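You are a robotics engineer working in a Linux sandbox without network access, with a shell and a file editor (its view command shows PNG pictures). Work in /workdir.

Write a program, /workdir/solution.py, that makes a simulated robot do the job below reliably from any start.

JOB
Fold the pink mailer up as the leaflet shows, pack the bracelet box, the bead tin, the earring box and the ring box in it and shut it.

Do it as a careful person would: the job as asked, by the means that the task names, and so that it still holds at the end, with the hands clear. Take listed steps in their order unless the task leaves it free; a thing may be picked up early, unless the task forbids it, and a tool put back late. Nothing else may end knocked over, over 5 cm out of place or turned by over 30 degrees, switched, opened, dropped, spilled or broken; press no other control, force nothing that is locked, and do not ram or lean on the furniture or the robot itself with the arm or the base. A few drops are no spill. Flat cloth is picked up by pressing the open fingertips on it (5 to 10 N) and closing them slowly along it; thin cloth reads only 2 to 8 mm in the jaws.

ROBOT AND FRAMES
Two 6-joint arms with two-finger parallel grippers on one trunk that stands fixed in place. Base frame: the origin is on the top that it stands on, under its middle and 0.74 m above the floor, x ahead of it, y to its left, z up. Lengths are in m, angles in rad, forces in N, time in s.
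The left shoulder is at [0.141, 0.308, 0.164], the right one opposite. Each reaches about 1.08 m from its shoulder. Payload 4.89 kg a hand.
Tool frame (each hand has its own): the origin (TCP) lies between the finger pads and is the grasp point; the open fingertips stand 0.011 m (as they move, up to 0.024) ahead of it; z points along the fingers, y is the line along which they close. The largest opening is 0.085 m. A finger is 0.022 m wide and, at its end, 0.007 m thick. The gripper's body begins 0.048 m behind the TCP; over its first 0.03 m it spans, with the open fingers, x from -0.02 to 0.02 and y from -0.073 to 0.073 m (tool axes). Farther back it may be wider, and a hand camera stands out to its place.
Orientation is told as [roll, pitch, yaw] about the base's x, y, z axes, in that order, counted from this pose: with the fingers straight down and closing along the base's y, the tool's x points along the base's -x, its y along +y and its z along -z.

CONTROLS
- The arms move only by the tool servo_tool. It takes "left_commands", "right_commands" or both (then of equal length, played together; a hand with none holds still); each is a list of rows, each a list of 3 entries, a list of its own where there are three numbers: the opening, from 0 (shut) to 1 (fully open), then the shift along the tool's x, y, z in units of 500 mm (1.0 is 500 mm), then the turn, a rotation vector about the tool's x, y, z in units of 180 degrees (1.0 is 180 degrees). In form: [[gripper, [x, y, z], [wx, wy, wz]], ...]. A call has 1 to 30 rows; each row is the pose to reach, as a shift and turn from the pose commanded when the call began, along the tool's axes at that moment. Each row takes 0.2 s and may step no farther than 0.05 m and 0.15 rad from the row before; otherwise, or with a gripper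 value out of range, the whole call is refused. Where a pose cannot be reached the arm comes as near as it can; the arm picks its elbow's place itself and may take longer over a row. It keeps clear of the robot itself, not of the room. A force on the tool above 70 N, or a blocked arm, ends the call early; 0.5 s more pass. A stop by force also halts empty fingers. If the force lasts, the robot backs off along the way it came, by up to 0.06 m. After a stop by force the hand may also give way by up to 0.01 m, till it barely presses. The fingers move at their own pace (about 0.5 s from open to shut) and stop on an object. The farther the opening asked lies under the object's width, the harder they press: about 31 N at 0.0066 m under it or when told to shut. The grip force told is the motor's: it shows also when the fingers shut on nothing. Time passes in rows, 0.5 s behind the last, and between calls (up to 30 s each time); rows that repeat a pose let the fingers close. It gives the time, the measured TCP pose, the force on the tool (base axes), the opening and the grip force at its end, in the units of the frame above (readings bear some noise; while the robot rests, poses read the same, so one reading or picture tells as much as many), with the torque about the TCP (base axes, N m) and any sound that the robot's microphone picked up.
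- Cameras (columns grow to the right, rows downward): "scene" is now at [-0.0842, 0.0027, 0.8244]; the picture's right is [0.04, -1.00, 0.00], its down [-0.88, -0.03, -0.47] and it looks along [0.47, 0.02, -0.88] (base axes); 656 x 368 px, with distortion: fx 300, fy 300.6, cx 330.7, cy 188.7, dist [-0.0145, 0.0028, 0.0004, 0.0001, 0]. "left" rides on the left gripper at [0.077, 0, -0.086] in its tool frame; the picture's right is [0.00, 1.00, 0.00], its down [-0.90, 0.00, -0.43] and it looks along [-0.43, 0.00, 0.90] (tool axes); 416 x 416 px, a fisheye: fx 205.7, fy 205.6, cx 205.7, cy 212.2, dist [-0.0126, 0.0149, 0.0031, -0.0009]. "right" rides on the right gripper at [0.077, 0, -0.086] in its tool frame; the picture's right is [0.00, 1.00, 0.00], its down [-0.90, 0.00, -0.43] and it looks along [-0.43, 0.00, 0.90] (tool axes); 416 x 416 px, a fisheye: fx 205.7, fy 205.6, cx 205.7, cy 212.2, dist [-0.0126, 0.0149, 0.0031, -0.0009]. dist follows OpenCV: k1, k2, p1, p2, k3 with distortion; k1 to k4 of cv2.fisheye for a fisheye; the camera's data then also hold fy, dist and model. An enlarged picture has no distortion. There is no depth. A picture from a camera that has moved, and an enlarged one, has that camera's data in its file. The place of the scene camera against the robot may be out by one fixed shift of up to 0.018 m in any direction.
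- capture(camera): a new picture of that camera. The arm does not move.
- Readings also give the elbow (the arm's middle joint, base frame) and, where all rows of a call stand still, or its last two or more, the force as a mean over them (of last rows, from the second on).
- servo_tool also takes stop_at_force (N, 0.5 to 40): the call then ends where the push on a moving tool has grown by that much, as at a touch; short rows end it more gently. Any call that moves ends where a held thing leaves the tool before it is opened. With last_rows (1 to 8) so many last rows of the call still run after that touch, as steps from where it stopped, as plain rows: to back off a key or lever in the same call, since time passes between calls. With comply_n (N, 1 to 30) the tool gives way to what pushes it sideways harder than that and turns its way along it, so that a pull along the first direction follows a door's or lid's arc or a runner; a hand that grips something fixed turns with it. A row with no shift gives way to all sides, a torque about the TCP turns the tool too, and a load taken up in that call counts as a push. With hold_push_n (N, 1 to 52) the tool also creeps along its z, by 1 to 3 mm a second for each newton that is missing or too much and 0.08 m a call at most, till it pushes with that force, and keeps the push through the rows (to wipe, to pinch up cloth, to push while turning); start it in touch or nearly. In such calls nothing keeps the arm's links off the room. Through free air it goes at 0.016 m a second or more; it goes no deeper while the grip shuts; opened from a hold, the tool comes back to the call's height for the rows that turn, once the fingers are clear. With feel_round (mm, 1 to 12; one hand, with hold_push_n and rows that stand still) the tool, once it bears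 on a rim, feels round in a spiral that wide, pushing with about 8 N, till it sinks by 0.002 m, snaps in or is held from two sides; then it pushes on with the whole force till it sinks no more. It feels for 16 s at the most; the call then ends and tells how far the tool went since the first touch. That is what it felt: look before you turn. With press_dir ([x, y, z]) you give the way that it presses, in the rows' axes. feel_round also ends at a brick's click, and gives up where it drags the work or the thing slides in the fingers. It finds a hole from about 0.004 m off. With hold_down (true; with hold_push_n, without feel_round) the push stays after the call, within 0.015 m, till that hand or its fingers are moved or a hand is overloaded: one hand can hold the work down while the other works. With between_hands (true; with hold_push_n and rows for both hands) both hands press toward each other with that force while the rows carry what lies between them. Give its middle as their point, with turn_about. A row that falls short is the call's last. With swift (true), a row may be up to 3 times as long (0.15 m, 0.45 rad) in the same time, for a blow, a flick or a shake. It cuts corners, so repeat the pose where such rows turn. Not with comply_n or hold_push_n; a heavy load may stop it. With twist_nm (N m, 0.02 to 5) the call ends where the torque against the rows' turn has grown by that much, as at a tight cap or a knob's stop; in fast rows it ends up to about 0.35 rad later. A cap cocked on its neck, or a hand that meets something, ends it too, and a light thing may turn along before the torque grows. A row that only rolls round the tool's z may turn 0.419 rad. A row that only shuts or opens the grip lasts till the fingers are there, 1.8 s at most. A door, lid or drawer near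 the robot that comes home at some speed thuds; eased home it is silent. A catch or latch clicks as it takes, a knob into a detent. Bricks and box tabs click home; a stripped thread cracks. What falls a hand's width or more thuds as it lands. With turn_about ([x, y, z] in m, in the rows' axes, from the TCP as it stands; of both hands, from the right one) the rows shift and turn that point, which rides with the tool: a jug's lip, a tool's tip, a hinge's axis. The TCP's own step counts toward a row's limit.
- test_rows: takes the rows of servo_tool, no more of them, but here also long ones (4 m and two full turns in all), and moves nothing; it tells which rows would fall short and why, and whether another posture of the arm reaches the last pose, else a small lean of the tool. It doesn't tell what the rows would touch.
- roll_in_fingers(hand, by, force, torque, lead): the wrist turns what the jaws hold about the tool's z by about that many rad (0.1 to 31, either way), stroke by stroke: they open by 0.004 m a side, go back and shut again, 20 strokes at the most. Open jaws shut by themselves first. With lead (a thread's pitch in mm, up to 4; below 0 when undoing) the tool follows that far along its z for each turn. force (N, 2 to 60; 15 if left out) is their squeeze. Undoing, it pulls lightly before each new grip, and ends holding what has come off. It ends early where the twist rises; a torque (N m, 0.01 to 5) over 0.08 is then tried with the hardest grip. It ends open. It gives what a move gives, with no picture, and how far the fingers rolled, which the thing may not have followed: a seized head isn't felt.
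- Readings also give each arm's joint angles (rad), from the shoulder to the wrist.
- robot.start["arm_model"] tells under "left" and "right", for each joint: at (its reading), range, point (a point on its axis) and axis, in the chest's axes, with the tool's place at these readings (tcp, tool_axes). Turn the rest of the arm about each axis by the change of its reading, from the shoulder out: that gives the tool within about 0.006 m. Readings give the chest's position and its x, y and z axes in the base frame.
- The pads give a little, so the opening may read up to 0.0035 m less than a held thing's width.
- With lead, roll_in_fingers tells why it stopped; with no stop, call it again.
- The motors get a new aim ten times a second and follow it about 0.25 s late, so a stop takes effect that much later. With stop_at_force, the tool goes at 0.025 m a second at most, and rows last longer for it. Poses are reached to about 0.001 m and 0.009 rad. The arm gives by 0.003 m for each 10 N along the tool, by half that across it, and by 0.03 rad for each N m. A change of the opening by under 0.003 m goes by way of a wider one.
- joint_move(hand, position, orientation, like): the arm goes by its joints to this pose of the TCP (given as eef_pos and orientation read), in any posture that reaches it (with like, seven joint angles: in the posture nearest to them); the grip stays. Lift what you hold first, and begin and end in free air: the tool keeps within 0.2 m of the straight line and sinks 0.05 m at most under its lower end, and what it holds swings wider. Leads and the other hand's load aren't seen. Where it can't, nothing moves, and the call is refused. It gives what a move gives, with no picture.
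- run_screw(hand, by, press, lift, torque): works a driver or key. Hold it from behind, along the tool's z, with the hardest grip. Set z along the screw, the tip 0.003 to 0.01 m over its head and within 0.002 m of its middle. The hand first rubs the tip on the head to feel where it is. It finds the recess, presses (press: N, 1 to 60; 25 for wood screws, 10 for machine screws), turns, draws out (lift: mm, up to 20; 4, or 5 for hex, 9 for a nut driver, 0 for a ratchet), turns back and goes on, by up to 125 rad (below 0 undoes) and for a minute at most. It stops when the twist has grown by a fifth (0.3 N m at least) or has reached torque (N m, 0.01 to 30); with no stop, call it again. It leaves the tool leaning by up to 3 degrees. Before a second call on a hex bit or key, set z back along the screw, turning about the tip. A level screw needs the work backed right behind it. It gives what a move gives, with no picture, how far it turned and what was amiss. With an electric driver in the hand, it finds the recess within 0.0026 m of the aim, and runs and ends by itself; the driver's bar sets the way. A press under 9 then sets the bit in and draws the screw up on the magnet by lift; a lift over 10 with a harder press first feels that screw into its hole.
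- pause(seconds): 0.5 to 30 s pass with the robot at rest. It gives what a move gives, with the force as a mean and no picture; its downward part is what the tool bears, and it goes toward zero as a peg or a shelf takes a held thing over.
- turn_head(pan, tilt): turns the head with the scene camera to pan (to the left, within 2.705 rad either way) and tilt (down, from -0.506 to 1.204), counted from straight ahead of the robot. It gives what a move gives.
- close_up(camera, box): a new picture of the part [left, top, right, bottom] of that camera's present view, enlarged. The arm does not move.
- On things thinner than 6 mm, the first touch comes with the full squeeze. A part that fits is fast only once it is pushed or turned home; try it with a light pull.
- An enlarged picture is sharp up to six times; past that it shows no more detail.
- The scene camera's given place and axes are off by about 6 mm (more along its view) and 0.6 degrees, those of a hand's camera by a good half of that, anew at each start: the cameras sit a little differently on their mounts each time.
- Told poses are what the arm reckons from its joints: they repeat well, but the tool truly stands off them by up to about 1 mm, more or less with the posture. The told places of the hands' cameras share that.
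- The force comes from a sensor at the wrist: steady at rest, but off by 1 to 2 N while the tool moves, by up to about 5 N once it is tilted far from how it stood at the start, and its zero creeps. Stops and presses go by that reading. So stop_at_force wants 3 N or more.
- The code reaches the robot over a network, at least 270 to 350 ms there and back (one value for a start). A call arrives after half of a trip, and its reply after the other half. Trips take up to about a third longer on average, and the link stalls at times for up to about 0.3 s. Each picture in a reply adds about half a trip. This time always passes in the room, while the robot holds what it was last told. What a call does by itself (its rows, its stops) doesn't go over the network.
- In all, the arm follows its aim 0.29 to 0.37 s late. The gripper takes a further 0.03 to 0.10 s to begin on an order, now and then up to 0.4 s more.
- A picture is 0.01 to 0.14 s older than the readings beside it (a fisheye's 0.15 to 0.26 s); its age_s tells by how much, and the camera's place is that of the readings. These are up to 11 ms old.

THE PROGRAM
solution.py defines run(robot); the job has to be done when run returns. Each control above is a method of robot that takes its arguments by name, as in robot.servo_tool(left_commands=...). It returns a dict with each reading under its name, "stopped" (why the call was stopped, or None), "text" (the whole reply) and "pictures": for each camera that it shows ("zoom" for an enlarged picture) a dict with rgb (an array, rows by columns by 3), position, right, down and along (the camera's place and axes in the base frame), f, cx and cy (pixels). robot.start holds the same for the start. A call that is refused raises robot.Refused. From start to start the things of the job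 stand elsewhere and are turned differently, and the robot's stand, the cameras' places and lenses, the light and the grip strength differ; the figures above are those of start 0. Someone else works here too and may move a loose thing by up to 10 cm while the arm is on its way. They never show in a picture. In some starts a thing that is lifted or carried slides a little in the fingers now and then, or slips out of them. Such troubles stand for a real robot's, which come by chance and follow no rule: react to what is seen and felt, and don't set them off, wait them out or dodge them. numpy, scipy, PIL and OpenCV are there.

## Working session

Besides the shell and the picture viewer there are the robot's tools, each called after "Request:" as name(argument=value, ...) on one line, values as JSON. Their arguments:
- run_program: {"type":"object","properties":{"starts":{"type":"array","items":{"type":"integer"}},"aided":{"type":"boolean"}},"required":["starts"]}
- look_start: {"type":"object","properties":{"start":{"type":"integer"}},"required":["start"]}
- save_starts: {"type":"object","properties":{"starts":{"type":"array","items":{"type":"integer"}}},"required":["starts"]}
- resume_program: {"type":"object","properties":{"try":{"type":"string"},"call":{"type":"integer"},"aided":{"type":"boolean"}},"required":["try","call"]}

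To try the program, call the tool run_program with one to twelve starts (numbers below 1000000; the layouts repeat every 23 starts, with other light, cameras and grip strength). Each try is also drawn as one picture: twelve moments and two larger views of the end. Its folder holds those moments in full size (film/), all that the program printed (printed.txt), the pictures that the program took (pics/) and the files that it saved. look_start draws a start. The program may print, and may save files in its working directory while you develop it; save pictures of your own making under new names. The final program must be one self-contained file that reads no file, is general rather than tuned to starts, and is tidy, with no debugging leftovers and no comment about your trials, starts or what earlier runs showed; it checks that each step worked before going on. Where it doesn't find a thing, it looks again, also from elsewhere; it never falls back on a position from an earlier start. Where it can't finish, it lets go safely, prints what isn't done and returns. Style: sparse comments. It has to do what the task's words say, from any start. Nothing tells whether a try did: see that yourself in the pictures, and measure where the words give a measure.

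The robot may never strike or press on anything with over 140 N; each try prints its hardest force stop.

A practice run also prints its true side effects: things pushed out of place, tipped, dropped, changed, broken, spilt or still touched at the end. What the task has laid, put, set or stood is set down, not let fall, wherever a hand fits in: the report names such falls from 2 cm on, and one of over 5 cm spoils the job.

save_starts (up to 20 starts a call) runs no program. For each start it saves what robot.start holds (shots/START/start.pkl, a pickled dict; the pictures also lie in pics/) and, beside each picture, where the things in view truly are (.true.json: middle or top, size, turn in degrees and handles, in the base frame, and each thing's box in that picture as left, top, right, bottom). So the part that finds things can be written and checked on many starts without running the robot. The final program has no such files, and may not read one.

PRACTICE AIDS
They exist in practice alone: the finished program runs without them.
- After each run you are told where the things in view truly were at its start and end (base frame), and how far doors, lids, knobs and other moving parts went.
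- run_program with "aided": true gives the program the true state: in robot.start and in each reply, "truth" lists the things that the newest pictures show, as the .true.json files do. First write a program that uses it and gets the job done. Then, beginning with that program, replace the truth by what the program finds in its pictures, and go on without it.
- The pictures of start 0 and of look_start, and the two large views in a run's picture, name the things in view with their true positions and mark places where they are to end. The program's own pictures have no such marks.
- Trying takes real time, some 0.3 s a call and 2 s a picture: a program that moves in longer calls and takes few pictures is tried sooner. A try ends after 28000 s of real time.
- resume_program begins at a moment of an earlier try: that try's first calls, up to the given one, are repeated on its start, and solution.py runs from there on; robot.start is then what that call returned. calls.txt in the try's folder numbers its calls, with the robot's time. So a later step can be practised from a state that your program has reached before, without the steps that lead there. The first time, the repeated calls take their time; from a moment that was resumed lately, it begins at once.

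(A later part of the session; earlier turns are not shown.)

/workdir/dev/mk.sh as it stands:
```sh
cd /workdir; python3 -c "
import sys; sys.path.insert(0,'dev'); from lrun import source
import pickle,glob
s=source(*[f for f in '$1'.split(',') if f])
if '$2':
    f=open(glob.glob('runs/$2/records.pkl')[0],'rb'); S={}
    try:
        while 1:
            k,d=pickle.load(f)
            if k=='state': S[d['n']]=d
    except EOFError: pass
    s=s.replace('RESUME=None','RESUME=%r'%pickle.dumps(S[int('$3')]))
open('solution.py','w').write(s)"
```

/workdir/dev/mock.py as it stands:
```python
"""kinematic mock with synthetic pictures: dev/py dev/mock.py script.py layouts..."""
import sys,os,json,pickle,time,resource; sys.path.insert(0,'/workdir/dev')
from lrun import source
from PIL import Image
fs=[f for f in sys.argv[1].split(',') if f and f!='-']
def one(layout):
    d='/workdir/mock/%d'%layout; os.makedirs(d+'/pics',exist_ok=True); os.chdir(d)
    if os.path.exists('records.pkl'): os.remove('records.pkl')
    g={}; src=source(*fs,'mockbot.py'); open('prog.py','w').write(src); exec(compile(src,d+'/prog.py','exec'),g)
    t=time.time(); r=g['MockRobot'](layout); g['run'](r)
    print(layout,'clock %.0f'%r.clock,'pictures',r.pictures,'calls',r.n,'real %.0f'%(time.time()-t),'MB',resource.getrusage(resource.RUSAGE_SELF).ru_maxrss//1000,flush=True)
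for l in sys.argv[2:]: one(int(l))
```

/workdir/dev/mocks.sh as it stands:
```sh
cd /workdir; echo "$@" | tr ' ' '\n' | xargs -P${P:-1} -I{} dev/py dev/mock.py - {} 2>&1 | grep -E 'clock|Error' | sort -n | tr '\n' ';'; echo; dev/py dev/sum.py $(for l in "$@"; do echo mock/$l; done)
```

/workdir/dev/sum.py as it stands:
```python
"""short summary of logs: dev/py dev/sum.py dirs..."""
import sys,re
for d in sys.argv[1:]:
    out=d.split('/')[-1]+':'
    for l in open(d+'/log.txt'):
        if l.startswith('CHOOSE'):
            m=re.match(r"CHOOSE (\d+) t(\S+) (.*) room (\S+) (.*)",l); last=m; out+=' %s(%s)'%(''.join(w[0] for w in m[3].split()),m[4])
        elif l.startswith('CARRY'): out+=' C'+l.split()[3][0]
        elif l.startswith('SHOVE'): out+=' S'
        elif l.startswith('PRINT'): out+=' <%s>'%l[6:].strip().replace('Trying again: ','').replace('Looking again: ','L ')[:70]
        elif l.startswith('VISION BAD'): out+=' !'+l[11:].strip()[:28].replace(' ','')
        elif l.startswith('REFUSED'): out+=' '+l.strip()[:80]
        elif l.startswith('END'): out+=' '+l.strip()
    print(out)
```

```bash
cd /workdir; cp -r src bak/src_045; P=2 bash dev/mocks.sh 5 2 2>&1 | cut -c1-220; bash dev/mk.sh ""
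```

```text
2 clock 736 pictures 104 calls 373 real 84 MB 262;5 clock 872 pictures 126 calls 450 real 124 MB 299;
5: fw(-20) S fw(-3) S fw(2) bw(-18) Cr bw(14) rbe(-20) Cr rbe(23) rfe(16) lbe(-20) Cr lbe(13) lfe(-20) Cr lfe(9) low(8) row(12) liw(8) riw(-20) Cr riw(22) rw(12) lw(25) t(24) bb(18) bt(25) eb(21) rb(8) l(-20) Cr l(15) <T
2: fw(25) bw(-20) Cr bw(17) rfe(6) lbe(13) lfe(16) rbe(-20) Cr rbe(20) low(12) row(23) liw(9) riw(17) rw(20) lw(20) t(23) bb(13) bt(23) eb(22) rb(24) l(3) <The mailer is folded, packed and shut.> END 370 t724/84/65
```

Request:
run_program(starts=[139,141,145,148,153,158,140,142,150,152,160,143], aided=true)

```text
start 139: the program ran to its end; ended at 1069 s after 484 calls; force stops 0; side effects: none; picture: runs/045_start139/film.png
truly, at the start (base frame, m): pink mailer middle [0.056, 0.175, 0.001], turned -106.0 degrees; bracelet box middle [0.13, -0.206, 0.016], turned 96.0 degrees; pink mailer inside top [0.06, 0.174, 0.002], turned -106.0 degrees; bead tin middle [0.206, -0.196, 0.017], turned 93.0 degrees; earring box middle [0.285, -0.185, 0.017], turned 102.0 degrees; ring box middle [0.364, -0.174, 0.017], turned 94.0 degrees; mailer leaflet middle [0.494, 0.173, 0.133], turned -79.0 degrees; purple beaded t-shirt middle [0.584, -0.201, 0.034], its own corners (two of the hem, then the upper outer ends) [[0.505, -0.209, 0.001], [0.576, -0.197, 0.001], [0.633, -0.299, 0.001], [0.529, -0.125, 0.001]], the middle of its top edge [0.671, -0.225, 0.008], 20% lying open; pink mailer tuck flap middle [0.302, 0.104, 0.001], turned to -0.0 degrees (shut 90.0, open 0.0)
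truly, at the end (base frame, m): pink mailer middle [0.216, 0.112, 0.001], turned -107.0 degrees; pink mailer inside top [0.22, 0.111, 0.002], turned -107.0 degrees; teal beaded t-shirt middle [0.576, 0.501, 0.034], its own corners (two of the hem, then the upper outer ends) [[0.655, 0.509, 0.001], [0.584, 0.497, 0.001], [0.527, 0.599, 0.001], [0.631, 0.425, 0.001]], the middle of its top edge [0.489, 0.525, 0.008], 20% lying open; mailer leaflet middle [0.494, 0.173, 0.133], turned -79.0 degrees; pink mailer left wall top middle [0.241, 0.192, 0.063], turned to 90.0 degrees (shut 90.0, open 0.0); pink mailer left outer wall middle [0.242, 0.194, 0.032], turned to 89.6 degrees (shut 90.0, open 0.0); pink mailer left lid wing middle [0.239, 0.186, 0.038], turned to 90.8 degrees (shut 90.0, open 0.0); pink mailer left inner wall middle [0.24, 0.189, 0.033], turned to 89.3 degrees (shut 90.0, open 0.0)
truly, parts that move: pink mailer tuck flap turns from 90 (shut) to 0 (open) degrees: -0 at the start, -0 to 116 on the way, 88.2 at the end; pink mailer back wall turns from 90 (shut) to 0 (open) degrees: -0 at the start, -0 to 144.2 on the way, 90.8 at the end; pink mailer lid turns from 90 (shut) to 0 (open) degrees: -0 at the start, -62.2 to 91.4 on the way, 91.4 at the end; pink mailer left back ear turns from 90 (shut) to 0 (open) degrees: 0 at the start, -12.8 to 147.6 on the way, 89.5 at the end; pink mailer left lid wing turns from 90 (shut) to 0 (open) degrees: 0 at the start, 0 to 172 on the way, 90.8 at the end; pink mailer right lid wing turns from 90 (shut) to 0 (open) degrees: 0 at the start, 0 to 172 on the way, 93.2 at the end; pink mailer right back ear turns from 90 (shut) to 0 (open) degrees: 0 at the start, -12.8 to 146.8 on the way, 89.5 at the end;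 pink mailer left outer wall turns from 90 (shut) to 0 (open) degrees: -0 at the start, -0 to 90.4 on the way, 89.6 at the end
The mailer is folded, packed and shut.

start 141: the program ran to its end; ended at 997 s after 461 calls; force stops 0; side effects: none; picture: runs/045_start141/film.png
truly, at the start (base frame, m): pink mailer middle [0.041, 0.151, 0.001], turned -83.0 degrees; bracelet box middle [0.276, -0.382, 0.016], turned -165.0 degrees; pink mailer inside top [0.045, 0.152, 0.002], turned -83.0 degrees; bead tin middle [0.254, -0.309, 0.017], turned -168.0 degrees; earring box middle [0.23, -0.232, 0.017], turned -159.0 degrees; ring box middle [0.207, -0.156, 0.017], turned -167.0 degrees; mailer leaflet middle [0.496, 0.154, 0.133], turned -90.0 degrees; purple beaded t-shirt middle [0.584, -0.201, 0.034], its own corners (two of the hem, then the upper outer ends) [[0.505, -0.209, 0.001], [0.576, -0.197, 0.001], [0.633, -0.298, 0.001], [0.53, -0.125, 0.001]], the middle of its top edge [0.671, -0.225, 0.008], 20% lying open
truly, at the end (base frame, m): pink mailer inside top [0.208, 0.052, 0.002], turned -85.0 degrees; teal beaded t-shirt middle [0.576, 0.501, 0.034], its own corners (two of the hem, then the upper outer ends) [[0.655, 0.509, 0.001], [0.584, 0.497, 0.001], [0.527, 0.599, 0.001], [0.63, 0.426, 0.001]], the middle of its top edge [0.489, 0.525, 0.008], 20% lying open; mailer leaflet middle [0.496, 0.154, 0.133], turned -90.0 degrees; order tray middle [0.241, -0.266, 0.006], turned -163.0 degrees
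truly, parts that move: pink mailer lid turns from 90 (shut) to 0 (open) degrees: -0 at the start, -62.3 to 91 on the way, 91 at the end; pink mailer back wall turns from 90 (shut) to 0 (open) degrees: -0 at the start, -0 to 144.5 on the way, 91.1 at the end; pink mailer right lid wing turns from 90 (shut) to 0 (open) degrees: 0 at the start, -0.3 to 172 on the way, 90.8 at the end; pink mailer tuck flap turns from 90 (shut) to 0 (open) degrees: -0 at the start, -0 to 108.8 on the way, 88.6 at the end; pink mailer right back ear turns from 90 (shut) to 0 (open) degrees: 0 at the start, -13.4 to 147.2 on the way, 89.5 at the end; pink mailer left lid wing turns from 90 (shut) to 0 (open) degrees: 0 at the start, 0 to 172 on the way, 90.9 at the end; pink mailer left back ear turns from 90 (shut) to 0 (open) degrees: 0 at the start, -13.4 to 149.4 on the way, 89.5 at the end; pink mailer right outer wall turns from 90 (shut) to 0 (open) degrees: -0 at the start, -0.2 to 90.4 on the way, 89.6 at the end
The mailer is folded, packed and shut.

start 145: the program ran to its end; ended at 1072 s after 497 calls; force stops 1, the hardest at 70 N; side effects: none; picture: runs/045_start145/film.png
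truly, at the start (base frame, m): pink mailer middle [0.043, 0.153, 0.001], turned -78.0 degrees; bracelet box middle [0.212, -0.079, 0.016], turned 18.0 degrees; pink mailer inside top [0.047, 0.154, 0.002], turned -78.0 degrees; bead tin middle [0.238, -0.151, 0.017], turned 15.0 degrees; earring box middle [0.265, -0.227, 0.017], turned 24.0 degrees; ring box middle [0.292, -0.302, 0.017], turned 16.0 degrees; purple beaded t-shirt middle [0.584, -0.201, 0.034], its own corners (two of the hem, then the upper outer ends) [[0.505, -0.209, 0.001], [0.576, -0.197, 0.001], [0.633, -0.298, 0.001], [0.53, -0.125, 0.001]], the middle of its top edge [0.671, -0.225, 0.008], 20% lying open; mailer leaflet middle [0.458, 0.148, 0.133], turned -91.0 degrees; order tray middle [0.253, -0.194, 0.006], turned 20.0 degrees
truly, at the end (base frame, m): pink mailer middle [0.237, 0.135, 0.001], turned -49.0 degrees; pink mailer inside top [0.24, 0.138, 0.002], turned -49.0 degrees; teal beaded t-shirt middle [0.576, 0.501, 0.034], its own corners (two of the hem, then the upper outer ends) [[0.655, 0.509, 0.001], [0.584, 0.497, 0.001], [0.527, 0.599, 0.001], [0.63, 0.426, 0.001]], the middle of its top edge [0.489, 0.525, 0.008], 20% lying open; mailer leaflet middle [0.458, 0.148, 0.133], turned -91.0 degrees; pink mailer left wall top middle [0.182, 0.199, 0.063], turned to 93.3 degrees (shut 90.0, open 0.0); pink mailer back wall middle [0.28, 0.172, 0.032], turned to 88.8 degrees (shut 90.0, open 0.0)
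truly, parts that move: pink mailer lid turns from 90 (shut) to 0 (open) degrees: -0 at the start, -52.7 to 93.4 on the way, 93.4 at the end; pink mailer back wall turns from 90 (shut) to 0 (open) degrees: -0 at the start, -0 to 135.9 on the way, 88.8 at the end; pink mailer right lid wing turns from 90 (shut) to 0 (open) degrees: 0 at the start, 0 to 170.5 on the way, 91 at the end; pink mailer right back ear turns from 90 (shut) to 0 (open) degrees: 0 at the start, -1.1 to 146.5 on the way, 89.5 at the end; pink mailer tuck flap turns from 90 (shut) to 0 (open) degrees: -0 at the start, -0 to 106.1 on the way, 86 at the end; pink mailer left lid wing turns from 90 (shut) to 0 (open) degrees: 0 at the start, 0 to 171.2 on the way, 90.3 at the end; pink mailer left back ear turns from 90 (shut) to 0 (open) degrees: 0 at the start, -1.1 to 145.5 on the way, 89.5 at the end; pink mailer right outer wall turns from 90 (shut) to 0 (open) degrees: -0 at the start, -0 to 90.4 on the way, 89.6 at the end
Trying again: felt no edge
The mailer is folded, packed and shut.

start 148: the program ran to its end; ended at 1025 s after 463 calls; force stops 0; side effects: none; picture: runs/045_start148/film.png
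truly, at the start (base frame, m): pink mailer middle [0.045, 0.178, 0.001], turned -72.0 degrees; bracelet box middle [0.187, -0.261, 0.016], turned 106.0 degrees; pink mailer inside top [0.049, 0.179, 0.002], turned -72.0 degrees; bead tin middle [0.26, -0.237, 0.017], turned 103.0 degrees; earring box middle [0.336, -0.211, 0.017], turned 112.0 degrees; ring box middle [0.412, -0.186, 0.017], turned 104.0 degrees; mailer leaflet middle [0.454, 0.167, 0.133], turned -84.0 degrees; purple beaded t-shirt middle [0.584, -0.201, 0.034], its own corners (two of the hem, then the upper outer ends) [[0.505, -0.209, 0.001], [0.576, -0.197, 0.001], [0.633, -0.298, 0.001], [0.53, -0.125, 0.001]], the middle of its top edge [0.671, -0.225, 0.008], 20% lying open; pink mailer tuck flap middle [0.289, 0.255, 0.001], turned to -0.0 degrees (shut 90.0, open 0.0)
truly, at the end (base frame, m): pink mailer inside top [0.222, -0.017, 0.002], turned -104.0 degrees; mailer leaflet middle [0.454, 0.167, 0.133], turned -84.0 degrees; teal beaded t-shirt middle [0.576, 0.501, 0.034], its own corners (two of the hem, then the upper outer ends) [[0.655, 0.509, 0.001], [0.584, 0.497, 0.001], [0.527, 0.599, 0.001], [0.63, 0.426, 0.001]], the middle of its top edge [0.489, 0.525, 0.008], 20% lying open; order tray middle [0.303, -0.222, 0.006], turned 108.0 degrees
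truly, parts that move: pink mailer tuck flap turns from 90 (shut) to 0 (open) degrees: -0 at the start, -0.1 to 111.6 on the way, 89.1 at the end; pink mailer back wall turns from 90 (shut) to 0 (open) degrees: -0 at the start, -0.1 to 144.3 on the way, 91.2 at the end; pink mailer lid turns from 90 (shut) to 0 (open) degrees: -0 at the start, -62 to 90.5 on the way, 90.5 at the end; pink mailer right back ear turns from 90 (shut) to 0 (open) degrees: 0 at the start, -12.8 to 148.7 on the way, 89.5 at the end; pink mailer right lid wing turns from 90 (shut) to 0 (open) degrees: 0 at the start, 0 to 172 on the way, 91.2 at the end; pink mailer left lid wing turns from 90 (shut) to 0 (open) degrees: 0 at the start, 0 to 171.9 on the way, 90.5 at the end; pink mailer left back ear turns from 90 (shut) to 0 (open) degrees: 0 at the start, -12.8 to 147.2 on the way, 89.5 at the end; pink mailer right outer wall turns from 90 (shut) to 0 (open) degrees: -0 at the start, -0.1 to 90.4 on the way, 89.6 at the end
The mailer is folded, packed and shut.

start 153: the program ran to its end; ended at 1083 s after 463 calls; force stops 0; side effects: none; picture: runs/045_start153/film.png
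truly, at the start (base frame, m): pink mailer middle [0.074, 0.153, 0.001], turned -85.0 degrees; bracelet box middle [0.356, -0.277, 0.016], turned -112.0 degrees; pink mailer inside top [0.078, 0.153, 0.002], turned -85.0 degrees; bead tin middle [0.284, -0.25, 0.017], turned -115.0 degrees; earring box middle [0.209, -0.222, 0.017], turned -106.0 degrees; ring box middle [0.134, -0.195, 0.017], turned -114.0 degrees; mailer leaflet middle [0.476, 0.17, 0.133], turned -92.0 degrees; purple beaded t-shirt middle [0.584, -0.201, 0.034], its own corners (two of the hem, then the upper outer ends) [[0.505, -0.209, 0.001], [0.576, -0.197, 0.001], [0.633, -0.298, 0.001], [0.53, -0.125, 0.001]], the middle of its top edge [0.671, -0.225, 0.008], 20% lying open; pink mailer tuck flap middle [0.329, 0.174, 0.001], turned to -0.0 degrees (shut 90.0, open 0.0); pink mailer right lid wing middle [0.256, 0.067, 0.001], turned to 0.0 degrees (shut 90.0, open 0.0); pink mailer lid middle [0.247, 0.167, 0.001], turned to -0.0 degrees (shut 90.0, open 0.0); pink mailer right back ear middle [0.168, 0.052, 0.001], turned to 0.0 degrees (shut 90.0, open 0.0); order tray middle [0.242, -0.235, 0.006], turned -110.0 degrees; pink mailer left lid wing middle [0.239, 0.268, 0.001], turned to 0.0 degrees (shut 90.0, open 0.0); pink mailer back wall middle [0.161, 0.16, 0.001], turned to -0.0 degrees (shut 90.0, open 0.0)
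truly, at the end (base frame, m): pink mailer inside top [0.253, -0.028, 0.002], turned -44.0 degrees; mailer leaflet middle [0.476, 0.17, 0.133], turned -92.0 degrees; teal beaded t-shirt middle [0.576, 0.501, 0.034], its own corners (two of the hem, then the upper outer ends) [[0.655, 0.509, 0.001], [0.584, 0.497, 0.001], [0.527, 0.599, 0.001], [0.63, 0.426, 0.001]], the middle of its top edge [0.489, 0.525, 0.008], 20% lying open; order tray middle [0.242, -0.235, 0.006], turned -110.0 degrees
truly, parts that move: pink mailer tuck flap turns from 90 (shut) to 0 (open) degrees: -0 at the start, -1.2 to 108.5 on the way, 85.7 at the end; pink mailer right lid wing turns from 90 (shut) to 0 (open) degrees: 0 at the start, 0 to 172 on the way, 93.2 at the end; pink mailer lid turns from 90 (shut) to 0 (open) degrees: -0 at the start, -62.5 to 93.7 on the way, 93.7 at the end; pink mailer right back ear turns from 90 (shut) to 0 (open) degrees: 0 at the start, -13.7 to 147.9 on the way, 89.5 at the end; pink mailer left lid wing turns from 90 (shut) to 0 (open) degrees: 0 at the start, 0 to 172 on the way, 90.9 at the end; pink mailer back wall turns from 90 (shut) to 0 (open) degrees: -0 at the start, -0 to 144.7 on the way, 88.4 at the end; pink mailer left back ear turns from 90 (shut) to 0 (open) degrees: 0 at the start, -13.7 to 148.9 on the way, 89.5 at the end; pink mailer left outer wall turns from 90 (shut) to 0 (open) degrees: -0 at the start, -0 to 90.4 on the way, 89.6 at the end
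The mailer is folded, packed and shut.

start 158: the program ran to its end; ended at 1048 s after 526 calls; force stops 2, the hardest at 78 N; side effects: none; picture: runs/045_start158/film.png
truly, at the start (base frame, m): pink mailer middle [0.085, 0.157, 0.001], turned -73.0 degrees; bracelet box middle [0.235, -0.159, 0.016], turned -3.0 degrees; pink mailer inside top [0.089, 0.158, 0.002], turned -73.0 degrees; bead tin middle [0.234, -0.236, 0.017], turned -6.0 degrees; earring box middle [0.233, -0.316, 0.017], turned 3.0 degrees; ring box middle [0.232, -0.396, 0.017], turned -5.0 degrees; mailer leaflet middle [0.48, 0.18, 0.133], turned -94.0 degrees; purple beaded t-shirt middle [0.584, -0.201, 0.034], its own corners (two of the hem, then the upper outer ends) [[0.505, -0.209, 0.001], [0.576, -0.197, 0.001], [0.633, -0.298, 0.001], [0.53, -0.125, 0.001]], the middle of its top edge [0.671, -0.225, 0.008], 20% lying open; pink mailer right lid wing middle [0.281, 0.113, 0.001], turned to 0.0 degrees (shut 90.0, open 0.0); pink mailer tuck flap middle [0.329, 0.234, 0.001], turned to -0.0 degrees (shut 90.0, open 0.0); pink mailer right back ear middle [0.199, 0.08, 0.001], turned to 0.0 degrees (shut 90.0, open 0.0); pink mailer lid middle [0.25, 0.209, 0.001], turned to -0.0 degrees (shut 90.0, open 0.0); pink mailer right inner wall middle [0.14, -0.018, 0.001], turned to 0.0 degrees (shut 90.0, open 0.0); pink mailer right wall top middle [0.13, 0.014, 0.001], turned to 0.0 degrees (shut 90.0, open 0.0); pink mailer back wall middle [0.168, 0.183, 0.001], turned to -0.0 degrees (shut 90.0, open 0.0); pink mailer right outer wall middle [0.12, 0.045, 0.001], turned to -0.0 degrees (shut 90.0, open 0.0)
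truly, at the end (base frame, m): pink mailer middle [0.288, 0.18, 0.001], turned -102.0 degrees; bracelet box middle [0.235, -0.159, 0.016], turned -3.0 degrees; pink mailer inside top [0.292, 0.179, 0.002], turned -102.0 degrees; bead tin middle [0.234, -0.236, 0.017], turned -6.0 degrees; earring box middle [0.233, -0.316, 0.017], turned 3.0 degrees; ring box middle [0.232, -0.396, 0.017], turned -5.0 degrees; pink mailer left lid wing middle [0.383, 0.263, 0.115], turned to 0.0 degrees (shut 90.0, open 0.0); pink mailer tuck flap middle [0.391, 0.158, 0.191], turned to 0.2 degrees (shut 90.0, open 0.0); pink mailer left wall top middle [0.305, 0.262, 0.063], turned to 89.1 degrees (shut 90.0, open 0.0); pink mailer lid middle [0.362, 0.164, 0.114], turned to -22.4 degrees (shut 90.0, open 0.0); pink mailer left outer wall middle [0.306, 0.264, 0.032], turned to 89.6 degrees (shut 90.0, open 0.0); pink mailer left inner wall middle [0.305, 0.259, 0.033], turned to 90.3 degrees (shut 90.0, open 0.0); mailer leaflet middle [0.48, 0.18, 0.133], turned -94.0 degrees; teal beaded t-shirt middle [0.576, 0.501, 0.034], its own corners (two of the hem, then the upper outer ends) [[0.655, 0.509, 0.001], [0.584, 0.497, 0.001], [0.527, 0.599, 0.001], [0.63, 0.426, 0.001]], the middle of its top edge [0.489, 0.525, 0.008], 20% lying open; order tray middle [0.233, -0.281, 0.006], turned -1.0 degrees; pink mailer back wall middle [0.342, 0.168, 0.032], turned to 90.9 degrees (shut 90.0, open 0.0)
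truly, parts that move: pink mailer right lid wing turns from 90 (shut) to 0 (open) degrees: 0 at the start, -0.5 to 0.1 on the way, -0.4 at the end; pink mailer tuck flap turns from 90 (shut) to 0 (open) degrees: -0 at the start, -0.1 to 4.9 on the way, 0.2 at the end; pink mailer right back ear turns from 90 (shut) to 0 (open) degrees: 0 at the start, -1.4 to 161.1 on the way, 91.3 at the end; pink mailer lid turns from 90 (shut) to 0 (open) degrees: -0 at the start, -49.2 to 13.8 on the way, -22.4 at the end; pink mailer right inner wall turns from 90 (shut) to 0 (open) degrees: 0 at the start, -85.2 to 40.7 on the way, 2.1 at the end; pink mailer right wall top turns from 90 (shut) to 0 (open) degrees: 0 at the start, 0 to 165.4 on the way, 84.1 at the end; pink mailer back wall turns from 90 (shut) to 0 (open) degrees: -0 at the start, -0.1 to 134.2 on the way, 90.9 at the end; pink mailer right outer wall turns from 90 (shut) to 0 (open) degrees: -0 at the start, -0.1 to 87.8 on the way, 13.2 at the end
Trying again: a move was stopped in row 6 (right hand): the force on the tool passed its limit at 78 N (the readings are from after the stop); the commanded pose is now the measured one
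Trying again: felt no edge
Trying again: felt no edge
Trying again: felt no edge
Trying again: felt no edge
FAILED the right outer wall would not go

start 140: the program ran to its end; ended at 878 s after 405 calls; force stops 0; side effects: none; picture: runs/045_start140/film.png
truly, at the start (base frame, m): pink mailer middle [0.246, -0.152, 0.001], turned 81.0 degrees; bracelet box middle [0.286, 0.389, 0.016], turned -20.0 degrees; pink mailer inside top [0.242, -0.151, 0.002], turned 81.0 degrees; bead tin middle [0.262, 0.316, 0.017], turned -23.0 degrees; earring box middle [0.237, 0.24, 0.017], turned -14.0 degrees; ring box middle [0.212, 0.164, 0.017], turned -22.0 degrees; pink mailer right front ear middle [0.347, -0.058, 0.001], turned to -0.0 degrees (shut 90.0, open 0.0); pink mailer right inner wall middle [0.274, 0.029, 0.001], turned to 0.0 degrees (shut 90.0, open 0.0); pink mailer right wall top middle [0.269, -0.003, 0.001], turned to 0.0 degrees (shut 90.0, open 0.0); pink mailer right outer wall middle [0.264, -0.036, 0.001], turned to -0.0 degrees (shut 90.0, open 0.0); pink mailer front wall middle [0.331, -0.165, 0.001], turned to 0.0 degrees (shut 90.0, open 0.0); pink mailer right back ear middle [0.178, -0.032, 0.001], turned to 0.0 degrees (shut 90.0, open 0.0)
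truly, at the end (base frame, m): pink mailer inside top [0.272, -0.163, 0.002], turned -81.0 degrees; pink mailer right wall top middle [0.281, -0.246, 0.063], turned to 94.3 degrees (shut 90.0, open 0.0); pink mailer right lid wing middle [0.28, -0.239, 0.038], turned to 92.4 degrees (shut 90.0, open 0.0); pink mailer right outer wall middle [0.281, -0.248, 0.032], turned to 89.6 degrees (shut 90.0, open 0.0); pink mailer right inner wall middle [0.28, -0.243, 0.032], turned to 85.0 degrees (shut 90.0, open 0.0); pink mailer lid middle [0.269, -0.163, 0.061], turned to 92.0 degrees (shut 90.0, open 0.0); order tray middle [0.248, 0.273, 0.006], turned -18.0 degrees; pink mailer back wall middle [0.323, -0.155, 0.032], turned to 89.7 degrees (shut 90.0, open 0.0)
truly, parts that move: pink mailer right front ear turns from 90 (shut) to 0 (open) degrees: -0 at the start, -22.8 to 150.1 on the way, 89.5 at the end; pink mailer right inner wall turns from 90 (shut) to 0 (open) degrees: 0 at the start, 0 to 106.8 on the way, 85 at the end; pink mailer right wall top turns from 90 (shut) to 0 (open) degrees: 0 at the start, 0 to 101.5 on the way, 94.3 at the end; pink mailer right outer wall turns from 90 (shut) to 0 (open) degrees: -0 at the start, -0 to 90.4 on the way, 89.6 at the end; pink mailer front wall turns from 90 (shut) to 0 (open) degrees: 0 at the start, 0 to 147.4 on the way, 89.7 at the end; pink mailer right back ear turns from 90 (shut) to 0 (open) degrees: 0 at the start, -13.6 to 146.8 on the way, 89.5 at the end; pink mailer left front ear turns from 90 (shut) to 0 (open) degrees: -0 at the start, -22.8 to 147.4 on the way, 89.5 at the end; pink mailer back wall turns from 90 (shut) to 0 (open) degrees: -0 at the start, -0.1 to 144.6 on the way, 89.7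 at the end
Trying again: the fingers do not get round the earring box
The mailer is folded, packed and shut.

start 142: the program ran to its end; ended at 959 s after 422 calls; force stops 0; side effects: none; picture: runs/045_start142/film.png
truly, at the start (base frame, m): pink mailer middle [0.216, -0.151, 0.001], turned 66.0 degrees; bracelet box middle [0.246, 0.231, 0.016], turned -100.0 degrees; pink mailer inside top [0.212, -0.149, 0.002], turned 66.0 degrees; bead tin middle [0.17, 0.242, 0.017], turned -103.0 degrees; earring box middle [0.09, 0.253, 0.017], turned -94.0 degrees; ring box middle [0.011, 0.264, 0.017], turned -102.0 degrees; pink mailer right front ear middle [0.338, -0.087, 0.001], turned to -0.0 degrees (shut 90.0, open 0.0); pink mailer right inner wall middle [0.29, 0.016, 0.001], turned to 0.0 degrees (shut 90.0, open 0.0); pink mailer right wall top middle [0.277, -0.014, 0.001], turned to 0.0 degrees (shut 90.0, open 0.0); pink mailer right outer wall middle [0.263, -0.044, 0.001], turned to -0.0 degrees (shut 90.0, open 0.0); pink mailer front wall middle [0.295, -0.186, 0.001], turned to 0.0 degrees (shut 90.0, open 0.0); pink mailer right back ear middle [0.182, -0.017, 0.001], turned to 0.0 degrees (shut 90.0, open 0.0)
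truly, at the end (base frame, m): pink mailer middle [0.286, -0.159, 0.001], turned -81.0 degrees; pink mailer inside top [0.29, -0.158, 0.002], turned -81.0 degrees; pink mailer right wall top middle [0.3, -0.241, 0.063], turned to 89.3 degrees (shut 90.0, open 0.0); pink mailer right lid wing middle [0.302, -0.234, 0.038], turned to 91.7 degrees (shut 90.0, open 0.0); pink mailer right outer wall middle [0.3, -0.244, 0.032], turned to 89.6 degrees (shut 90.0, open 0.0); pink mailer right inner wall middle [0.299, -0.238, 0.033], turned to 90.0 degrees (shut 90.0, open 0.0); pink mailer lid middle [0.29, -0.158, 0.061], turned to 94.2 degrees (shut 90.0, open 0.0); pink mailer back wall middle [0.343, -0.149, 0.032], turned to 87.7 degrees (shut 90.0, open 0.0)
truly, parts that move: pink mailer right front ear turns from 90 (shut) to 0 (open) degrees: -0 at the start, -21.8 to 146.2 on the way, 89.5 at the end; pink mailer right inner wall turns from 90 (shut) to 0 (open) degrees: 0 at the start, 0 to 100.3 on the way, 90 at the end; pink mailer right wall top turns from 90 (shut) to 0 (open) degrees: 0 at the start, -0.1 to 101.4 on the way, 89.3 at the end; pink mailer right outer wall turns from 90 (shut) to 0 (open) degrees: -0 at the start, -0 to 90.4 on the way, 89.6 at the end; pink mailer front wall turns from 90 (shut) to 0 (open) degrees: 0 at the start, 0 to 147 on the way, 90.1 at the end; pink mailer right back ear turns from 90 (shut) to 0 (open) degrees: 0 at the start, -11.9 to 147.8 on the way, 89.5 at the end; pink mailer back wall turns from 90 (shut) to 0 (open) degrees: -0 at the start, -0 to 143.8 on the way, 87.7 at the end; pink mailer right lid wing turns from 90 (shut) to 0 (open) degrees: 0 at the start, 0 to 172 on the way, 91.7 at the end
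Trying again: the fingers do not get round the ring box
The mailer is folded, packed and shut.

start 150: the program ran to its end; ended at 947 s after 425 calls; force stops 0; side effects: none; picture: runs/045_start150/film.png
truly, at the start (base frame, m): pink mailer middle [0.247, -0.132, 0.001], turned 93.0 degrees; bracelet box middle [0.273, 0.222, 0.016], turned -104.0 degrees; pink mailer inside top [0.243, -0.133, 0.002], turned 93.0 degrees; bead tin middle [0.198, 0.238, 0.017], turned -107.0 degrees; earring box middle [0.12, 0.255, 0.017], turned -98.0 degrees; ring box middle [0.042, 0.273, 0.017], turned -106.0 degrees; pink mailer right front ear middle [0.327, -0.02, 0.001], turned to -0.0 degrees (shut 90.0, open 0.0); pink mailer front wall middle [0.334, -0.128, 0.001], turned to 0.0 degrees (shut 90.0, open 0.0); pink mailer left front ear middle [0.338, -0.236, 0.001], turned to -0.0 degrees (shut 90.0, open 0.0); pink mailer right outer wall middle [0.242, -0.016, 0.001], turned to -0.0 degrees (shut 90.0, open 0.0); pink mailer right wall top middle [0.24, 0.018, 0.001], turned to 0.0 degrees (shut 90.0, open 0.0); pink mailer right inner wall middle [0.239, 0.051, 0.001], turned to 0.0 degrees (shut 90.0, open 0.0); order tray middle [0.154, 0.248, 0.006], turned -102.0 degrees
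truly, at the end (base frame, m): pink mailer middle [0.265, -0.125, 0.001], turned -61.0 degrees; bracelet box middle [0.273, 0.222, 0.016], turned -104.0 degrees; pink mailer inside top [0.269, -0.123, 0.002], turned -61.0 degrees; bead tin middle [0.198, 0.238, 0.017], turned -107.0 degrees; earring box middle [0.12, 0.255, 0.017], turned -98.0 degrees; ring box middle [0.042, 0.273, 0.017], turned -106.0 degrees; pink mailer right lid wing middle [0.394, -0.169, 0.108], turned to 0.1 degrees (shut 90.0, open 0.0); pink mailer right wall top middle [0.327, -0.237, 0.049], turned to 56.7 degrees (shut 90.0, open 0.0); pink mailer right inner wall middle [0.314, -0.213, 0.065], turned to 48.3 degrees (shut 90.0, open 0.0); pink mailer right outer wall middle [0.317, -0.219, 0.024], turned to 47.2 degrees (shut 90.0, open 0.0); pink mailer tuck flap middle [0.388, -0.058, 0.174], turned to 0.2 degrees (shut 90.0, open 0.0); pink mailer right front ear middle [0.279, -0.214, 0.03], turned to 87.1 degrees (shut 90.0, open 0.0); pink mailer right back ear middle [0.333, -0.181, 0.031], turned to 94.4 degrees (shut 90.0, open 0.0); pink mailer lid middle [0.345, -0.081, 0.107], turned to -34.5 degrees (shut 90.0, open 0.0)
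truly, parts that move: pink mailer right front ear turns from 90 (shut) to 0 (open) degrees: -0 at the start, -20.9 to 165.1 on the way, 87.1 at the end; pink mailer front wall turns from 90 (shut) to 0 (open) degrees: 0 at the start, 0 to 146.7 on the way, 90 at the end; pink mailer left front ear turns from 90 (shut) to 0 (open) degrees: -0 at the start, -20.9 to 147.7 on the way, 89.5 at the end; pink mailer right outer wall turns from 90 (shut) to 0 (open) degrees: -0 at the start, -0 to 90.4 on the way, 47.2 at the end; pink mailer right wall top turns from 90 (shut) to 0 (open) degrees: 0 at the start, 0 to 106.2 on the way, 56.7 at the end; pink mailer right inner wall turns from 90 (shut) to 0 (open) degrees: 0 at the start, 0 to 126.4 on the way, 48.3 at the end; pink mailer right back ear turns from 90 (shut) to 0 (open) degrees: 0 at the start, -12.5 to 162.8 on the way, 94.4 at the end; pink mailer back wall turns from 90 (shut) to 0 (open) degrees: -0 at the start, -0 to 144.1 on the way, 88.1 at the end
FAILED the right inner wall would not go

start 152: the program ran to its end; ended at 937 s after 409 calls; force stops 0; side effects: none; picture: runs/045_start152/film.png
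truly, at the start (base frame, m): pink mailer middle [0.221, -0.121, 0.001], turned 57.0 degrees; bracelet box middle [0.244, 0.267, 0.016], turned -96.0 degrees; pink mailer inside top [0.218, -0.119, 0.002], turned 57.0 degrees; bead tin middle [0.167, 0.272, 0.017], turned -99.0 degrees; earring box middle [0.088, 0.279, 0.017], turned -90.0 degrees; ring box middle [0.008, 0.285, 0.017], turned -98.0 degrees; pink mailer right inner wall middle [0.322, 0.032, 0.001], turned to 0.0 degrees (shut 90.0, open 0.0); pink mailer right wall top middle [0.304, 0.005, 0.001], turned to 0.0 degrees (shut 90.0, open 0.0); pink mailer right outer wall middle [0.286, -0.023, 0.001], turned to -0.0 degrees (shut 90.0, open 0.0); pink mailer right front ear middle [0.352, -0.077, 0.001], turned to -0.0 degrees (shut 90.0, open 0.0); pink mailer right back ear middle [0.209, 0.017, 0.001], turned to 0.0 degrees (shut 90.0, open 0.0); pink mailer front wall middle [0.294, -0.168, 0.001], turned to 0.0 degrees (shut 90.0, open 0.0); pink mailer right lid wing middle [0.131, 0.059, 0.001], turned to 0.0 degrees (shut 90.0, open 0.0); pink mailer back wall middle [0.148, -0.073, 0.001], turned to -0.0 degrees (shut 90.0, open 0.0)
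truly, at the end (base frame, m): pink mailer inside top [0.259, -0.142, 0.002], turned -82.0 degrees; pink mailer right wall top middle [0.266, -0.226, 0.063], turned to 87.5 degrees (shut 90.0, open 0.0); pink mailer right lid wing middle [0.264, -0.219, 0.038], turned to 91.7 degrees (shut 90.0, open 0.0); pink mailer right outer wall middle [0.266, -0.228, 0.032], turned to 89.6 degrees (shut 90.0, open 0.0); pink mailer right inner wall middle [0.266, -0.223, 0.033], turned to 91.8 degrees (shut 90.0, open 0.0); pink mailer lid middle [0.254, -0.143, 0.061], turned to 90.4 degrees (shut 90.0, open 0.0)
truly, parts that move: pink mailer right inner wall turns from 90 (shut) to 0 (open) degrees: 0 at the start, 0 to 106.8 on the way, 91.8 at the end; pink mailer right wall top turns from 90 (shut) to 0 (open) degrees: 0 at the start, 0 to 94.1 on the way, 87.5 at the end; pink mailer right outer wall turns from 90 (shut) to 0 (open) degrees: -0 at the start, -0 to 90.4 on the way, 89.6 at the end; pink mailer right front ear turns from 90 (shut) to 0 (open) degrees: -0 at the start, -23.2 to 148.7 on the way, 89.5 at the end; pink mailer right back ear turns from 90 (shut) to 0 (open) degrees: 0 at the start, -13.3 to 147 on the way, 89.5 at the end; pink mailer front wall turns from 90 (shut) to 0 (open) degrees: 0 at the start, 0 to 147.5 on the way, 89.1 at the end; pink mailer right lid wing turns from 90 (shut) to 0 (open) degrees: 0 at the start, 0 to 172 on the way, 91.7 at the end; pink mailer back wall turns from 90 (shut) to 0 (open) degrees: -0 at the start, -0 to 144.5 on the way, 91.2 at the end
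The mailer is folded, packed and shut.

start 160: the program ran to its end; ended at 987 s after 435 calls; force stops 0; side effects: none; picture: runs/045_start160/film.png
truly, at the start (base frame, m): pink mailer middle [0.217, -0.175, 0.001], turned 79.0 degrees; bracelet box middle [0.008, 0.267, 0.016], turned 64.0 degrees; pink mailer inside top [0.213, -0.174, 0.002], turned 79.0 degrees; bead tin middle [0.078, 0.236, 0.017], turned 61.0 degrees; earring box middle [0.151, 0.204, 0.017], turned 70.0 degrees; ring box middle [0.225, 0.172, 0.017], turned 62.0 degrees; pink mailer right front ear middle [0.321, -0.085, 0.001], turned to -0.0 degrees (shut 90.0, open 0.0); pink mailer right inner wall middle [0.252, 0.005, 0.001], turned to 0.0 degrees (shut 90.0, open 0.0); pink mailer right wall top middle [0.246, -0.027, 0.001], turned to 0.0 degrees (shut 90.0, open 0.0); pink mailer right outer wall middle [0.239, -0.06, 0.001], turned to -0.0 degrees (shut 90.0, open 0.0); pink mailer front wall middle [0.302, -0.191, 0.001], turned to 0.0 degrees (shut 90.0, open 0.0)
truly, at the end (base frame, m): pink mailer inside top [0.278, -0.176, 0.002], turned -89.0 degrees; pink mailer right wall top middle [0.276, -0.26, 0.063], turned to 90.0 degrees (shut 90.0, open 0.0); pink mailer right lid wing middle [0.275, -0.253, 0.038], turned to 91.5 degrees (shut 90.0, open 0.0); pink mailer right outer wall middle [0.276, -0.262, 0.032], turned to 89.6 degrees (shut 90.0, open 0.0); pink mailer right inner wall middle [0.276, -0.257, 0.033], turned to 89.3 degrees (shut 90.0, open 0.0); pink mailer lid middle [0.274, -0.176, 0.062], turned to 90.3 degrees (shut 90.0, open 0.0); pink mailer back wall middle [0.33, -0.175, 0.032], turned to 91.2 degrees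 (shut 90.0, open 0.0)
truly, parts that move: pink mailer right front ear turns from 90 (shut) to 0 (open) degrees: -0 at the start, -20 to 148.8 on the way, 89.5 at the end; pink mailer right inner wall turns from 90 (shut) to 0 (open) degrees: 0 at the start, 0 to 107.9 on the way, 89.3 at the end; pink mailer right wall top turns from 90 (shut) to 0 (open) degrees: 0 at the start, 0 to 100.6 on the way, 90 at the end; pink mailer right outer wall turns from 90 (shut) to 0 (open) degrees: -0 at the start, -0.1 to 90.4 on the way, 89.6 at the end; pink mailer front wall turns from 90 (shut) to 0 (open) degrees: 0 at the start, 0 to 146.5 on the way, 89.1 at the end; pink mailer right back ear turns from 90 (shut) to 0 (open) degrees: 0 at the start, -13.1 to 147.3 on the way, 89.5 at the end; pink mailer back wall turns from 90 (shut) to 0 (open) degrees: -0 at the start, -0 to 144.4 on the way, 91.2 at the end; pink mailer left front ear turns from 90 (shut) to 0 (open) degrees: -0 at the start, -20 to 146.8 on the way, 89.5 at the end
The mailer is folded, packed and shut.

start 143: the program ran to its end; ended at 1031 s after 472 calls; force stops 0; side effects: none; picture: runs/045_start143/film.png
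truly, at the start (base frame, m): pink mailer middle [0.096, 0.15, 0.001], turned -95.0 degrees; bracelet box middle [0.308, -0.281, 0.016], turned -89.0 degrees; pink mailer inside top [0.1, 0.15, 0.002], turned -95.0 degrees; bead tin middle [0.231, -0.285, 0.017], turned -92.0 degrees; earring box middle [0.152, -0.288, 0.017], turned -83.0 degrees; ring box middle [0.072, -0.292, 0.017], turned -91.0 degrees; mailer leaflet middle [0.49, 0.128, 0.133], turned -101.0 degrees; purple beaded t-shirt middle [0.584, -0.201, 0.034], its own corners (two of the hem, then the upper outer ends) [[0.505, -0.209, 0.001], [0.576, -0.197, 0.001], [0.633, -0.299, 0.001], [0.529, -0.125, 0.001]], the middle of its top edge [0.671, -0.225, 0.008], 20% lying open; pink mailer tuck flap middle [0.351, 0.129, 0.001], turned to -0.0 degrees (shut 90.0, open 0.0); pink mailer right lid wing middle [0.261, 0.035, 0.001], turned to 0.0 degrees (shut 90.0, open 0.0); pink mailer lid middle [0.269, 0.136, 0.001], turned to -0.0 degrees (shut 90.0, open 0.0); pink mailer right back ear middle [0.172, 0.035, 0.001], turned to 0.0 degrees (shut 90.0, open 0.0); pink mailer left lid wing middle [0.278, 0.236, 0.001], turned to 0.0 degrees (shut 90.0, open 0.0); pink mailer back wall middle [0.183, 0.143, 0.001], turned to -0.0 degrees (shut 90.0, open 0.0)
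truly, at the end (base frame, m): pink mailer middle [0.151, 0.131, 0.001], turned -80.0 degrees; pink mailer inside top [0.155, 0.131, 0.002], turned -80.0 degrees; teal beaded t-shirt middle [0.576, 0.501, 0.034], its own corners (two of the hem, then the upper outer ends) [[0.655, 0.509, 0.001], [0.584, 0.497, 0.001], [0.527, 0.599, 0.001], [0.631, 0.425, 0.001]], the middle of its top edge [0.489, 0.525, 0.008], 20% lying open; mailer leaflet middle [0.49, 0.128, 0.133], turned -101.0 degrees; order tray middle [0.186, -0.287, 0.006], turned -87.0 degrees
truly, parts that move: pink mailer tuck flap turns from 90 (shut) to 0 (open) degrees: -0 at the start, -0.1 to 113.3 on the way, 88.6 at the end; pink mailer right lid wing turns from 90 (shut) to 0 (open) degrees: 0 at the start, 0 to 172 on the way, 90.9 at the end; pink mailer lid turns from 90 (shut) to 0 (open) degrees: -0 at the start, -62.2 to 91 on the way, 91 at the end; pink mailer right back ear turns from 90 (shut) to 0 (open) degrees: 0 at the start, -13.1 to 149.2 on the way, 89.5 at the end; pink mailer left lid wing turns from 90 (shut) to 0 (open) degrees: 0 at the start, 0 to 172 on the way, 90.7 at the end; pink mailer back wall turns from 90 (shut) to 0 (open) degrees: -0 at the start, -0 to 144.4 on the way, 90.6 at the end; pink mailer left back ear turns from 90 (shut) to 0 (open) degrees: 0 at the start, -13.1 to 148.5 on the way, 89.5 at the end; pink mailer left outer wall turns from 90 (shut) to 0 (open) degrees: -0 at the start, -0.1 to 90.4 on the way, 89.6 at the end
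Trying again: the bead tin slipped from the fingers
The mailer is folded, packed and shut.
```

```bash
cd /workdir; dev/py dev/sum.py runs/045_start* | cut -c1-420
```

```text
045_start139: fw(-10) S fw(5) Cr fw(14) bw(-20) Cr bw(15) rbe(-20) Cr rbe(22) rfe(6) lbe(-20) Cr lbe(20) lfe(18) low(20) row(-20) Cr row(22) riw(9) liw(-20) Cr liw(25) rw(25) lw(21) t(24) bb(15) bt(25) eb(25) rb(25) l(-20) Cr l(25) <The mailer is folded, packed and shut.> END 482 t1060/3658/100
045_start140: fw(25) bw(-20) Cr bw(16) lbe(25) lfe(25) rbe(-20) Cr rbe(24) rfe(24) row(23) low(-20) Cr low(18) liw(19) riw(16) rw(20) lw(25) t(25) bb(13) bt(25) eb(25) <the fingers do not get round the earring box> eb(25) rb(25) l(8) <The mailer is folded, packed and shut.> END 403 t868/3268/72
045_start141: fw(-20) S fw(7) bw(-20) Cr bw(17) rbe(-20) Cr rbe(22) rfe(16) lbe(-20) Cr lbe(19) lfe(18) low(19) row(-20) Cr row(16) liw(-20) Cr liw(13) riw(-20) Cr riw(11) rw(25) lw(25) t(24) bb(15) bt(25) eb(24) rb(25) l(-12) Cr l(13) <The mailer is folded, packed and shut.> END 459 t987/3675/82
045_start142: fw(25) bw(-20) Cr bw(25) rbe(25) rfe(25) lfe(14) lbe(-20) Cr lbe(13) low(11) row(13) liw(12) riw(12) rw(12) lw(18) t(24) bb(13) bt(24) eb(22) rb(25) <the fingers do not get round the ring box> rb(16) l(-20) Cr l(13) <The mailer is folded, packed and shut.> END 420 t949/3332/75
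045_start143: fw(-20) S fw(-1) bw(-18) Cl bw(13) rbe(-20) Cr rbe(20) rfe(19) lbe(-20) Cr lbe(19) lfe(17) low(22) row(-20) Cr row(20) riw(4) liw(-20) Cr liw(13) rw(21) lw(25) t(9) bb(13) bt(25) <the bead tin slipped from the fingers> !thing !thing !thing !thing !thing !thing !thing !thing bt(-3) Cr bt(18) eb(19) rb(15) l(16) <The mailer is folded, packed and shut.> END 470 t1021/3570/87
045_start145: fw(-20) S fw(16) bw(-20) Cr bw(4) rbe(-20) Cl rbe(-8) Cl rbe(25) rfe(10) lbe(-20) Cl lbe(10) lfe(14) row(25) <felt no edge> row(20) low(-20) Cl low(16) liw(-20) Cr liw(14) riw(-20) Cr riw(16) rw(12) lw(15) t(14) bb(16) bt(21) eb(22) rb(22) l(-20) Cr l(17) <The mailer is folded, packed and shut.> END 494 t1060/3799/81
045_start148: fw(-20) S fw(15) bw(-20) Cr bw(14) rbe(-20) Cr rbe(25) rfe(6) lbe(-20) Cr lbe(13) lfe(15) low(14) row(-20) Cr row(25) riw(5) liw(-20) Cl liw(13) rw(19) lw(25) t(25) bb(17) bt(20) eb(25) rb(24) l(-6) Cr l(15) <The mailer is folded, packed and shut.> END 461 t1015/3633/82
045_start150: fw(25) bw(-20) Cr bw(17) rbe(18) rfe(17) lfe(15) lbe(-20) Cr lbe(10) low(13) row(11) liw(15) riw(22) riw(17) riw(10) riw(5) riw(-5) Cr riw(25) <FAILED the right inner wall would not go> END 423 t938/3362/66
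045_start152: fw(25) bw(-20) Cr bw(15) rbe(25) rfe(25) lfe(4) lbe(-20) Cr lbe(17) low(11) row(16) riw(15) liw(-20) Cr liw(13) rw(25) lw(25) t(25) bb(12) bt(25) eb(17) rb(14) l(23) <The mailer is folded, packed and shut.> END 407 t927/3320/75
045_start153: fw(-20) S fw(-1) bw(-20) Cr bw(8) rbe(-20) Cr rbe(21) rfe(15) lbe(-20) Cr lbe(8) lfe(14) low(18) row(-20) Cr row(14) liw(-20) Cl liw(13) riw(-20) Cl riw(15) rw(25) lw(6) t(24) bb(17) bt(25) eb(24) rb(25) l(-20) Cr l(21) <The mailer is folded, packed and shut.> END 460 t1070/3627/84
045_start158: fw(-20) S fw(9) Cr fw(5) bw(-20) Cr bw(8) rbe(-20) Cr rbe(22) rfe(12) lbe(-20) Cr lbe(15) lfe(15) low(16) row(-20) Cr row(16) liw(-20) Cr liw(15) riw(-20) Cl riw(15) <a move was stopped in row 6 (right hand): the force on the tool passed> riw(15) row(24) <felt no edge> row(20) <felt no edge> row(15) <felt no edge> row(10) <felt no edge> <FAILED the right outer wall would not go> END 524 t1038/3646/90
045_start160: fw(25) bw(-20) Cr bw(25) rbe(3) rfe(2) Cr rfe(25) lfe(7) lbe(-20) Cr lbe(20) low(19) row(8) liw(12) riw(18) rw(17) lw(23) t(25) bb(22) bt(25) eb(25) rb(23) l(-20) Cr l(12) <The mailer is folded, packed and shut.> END 433 t976/3320/79
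```

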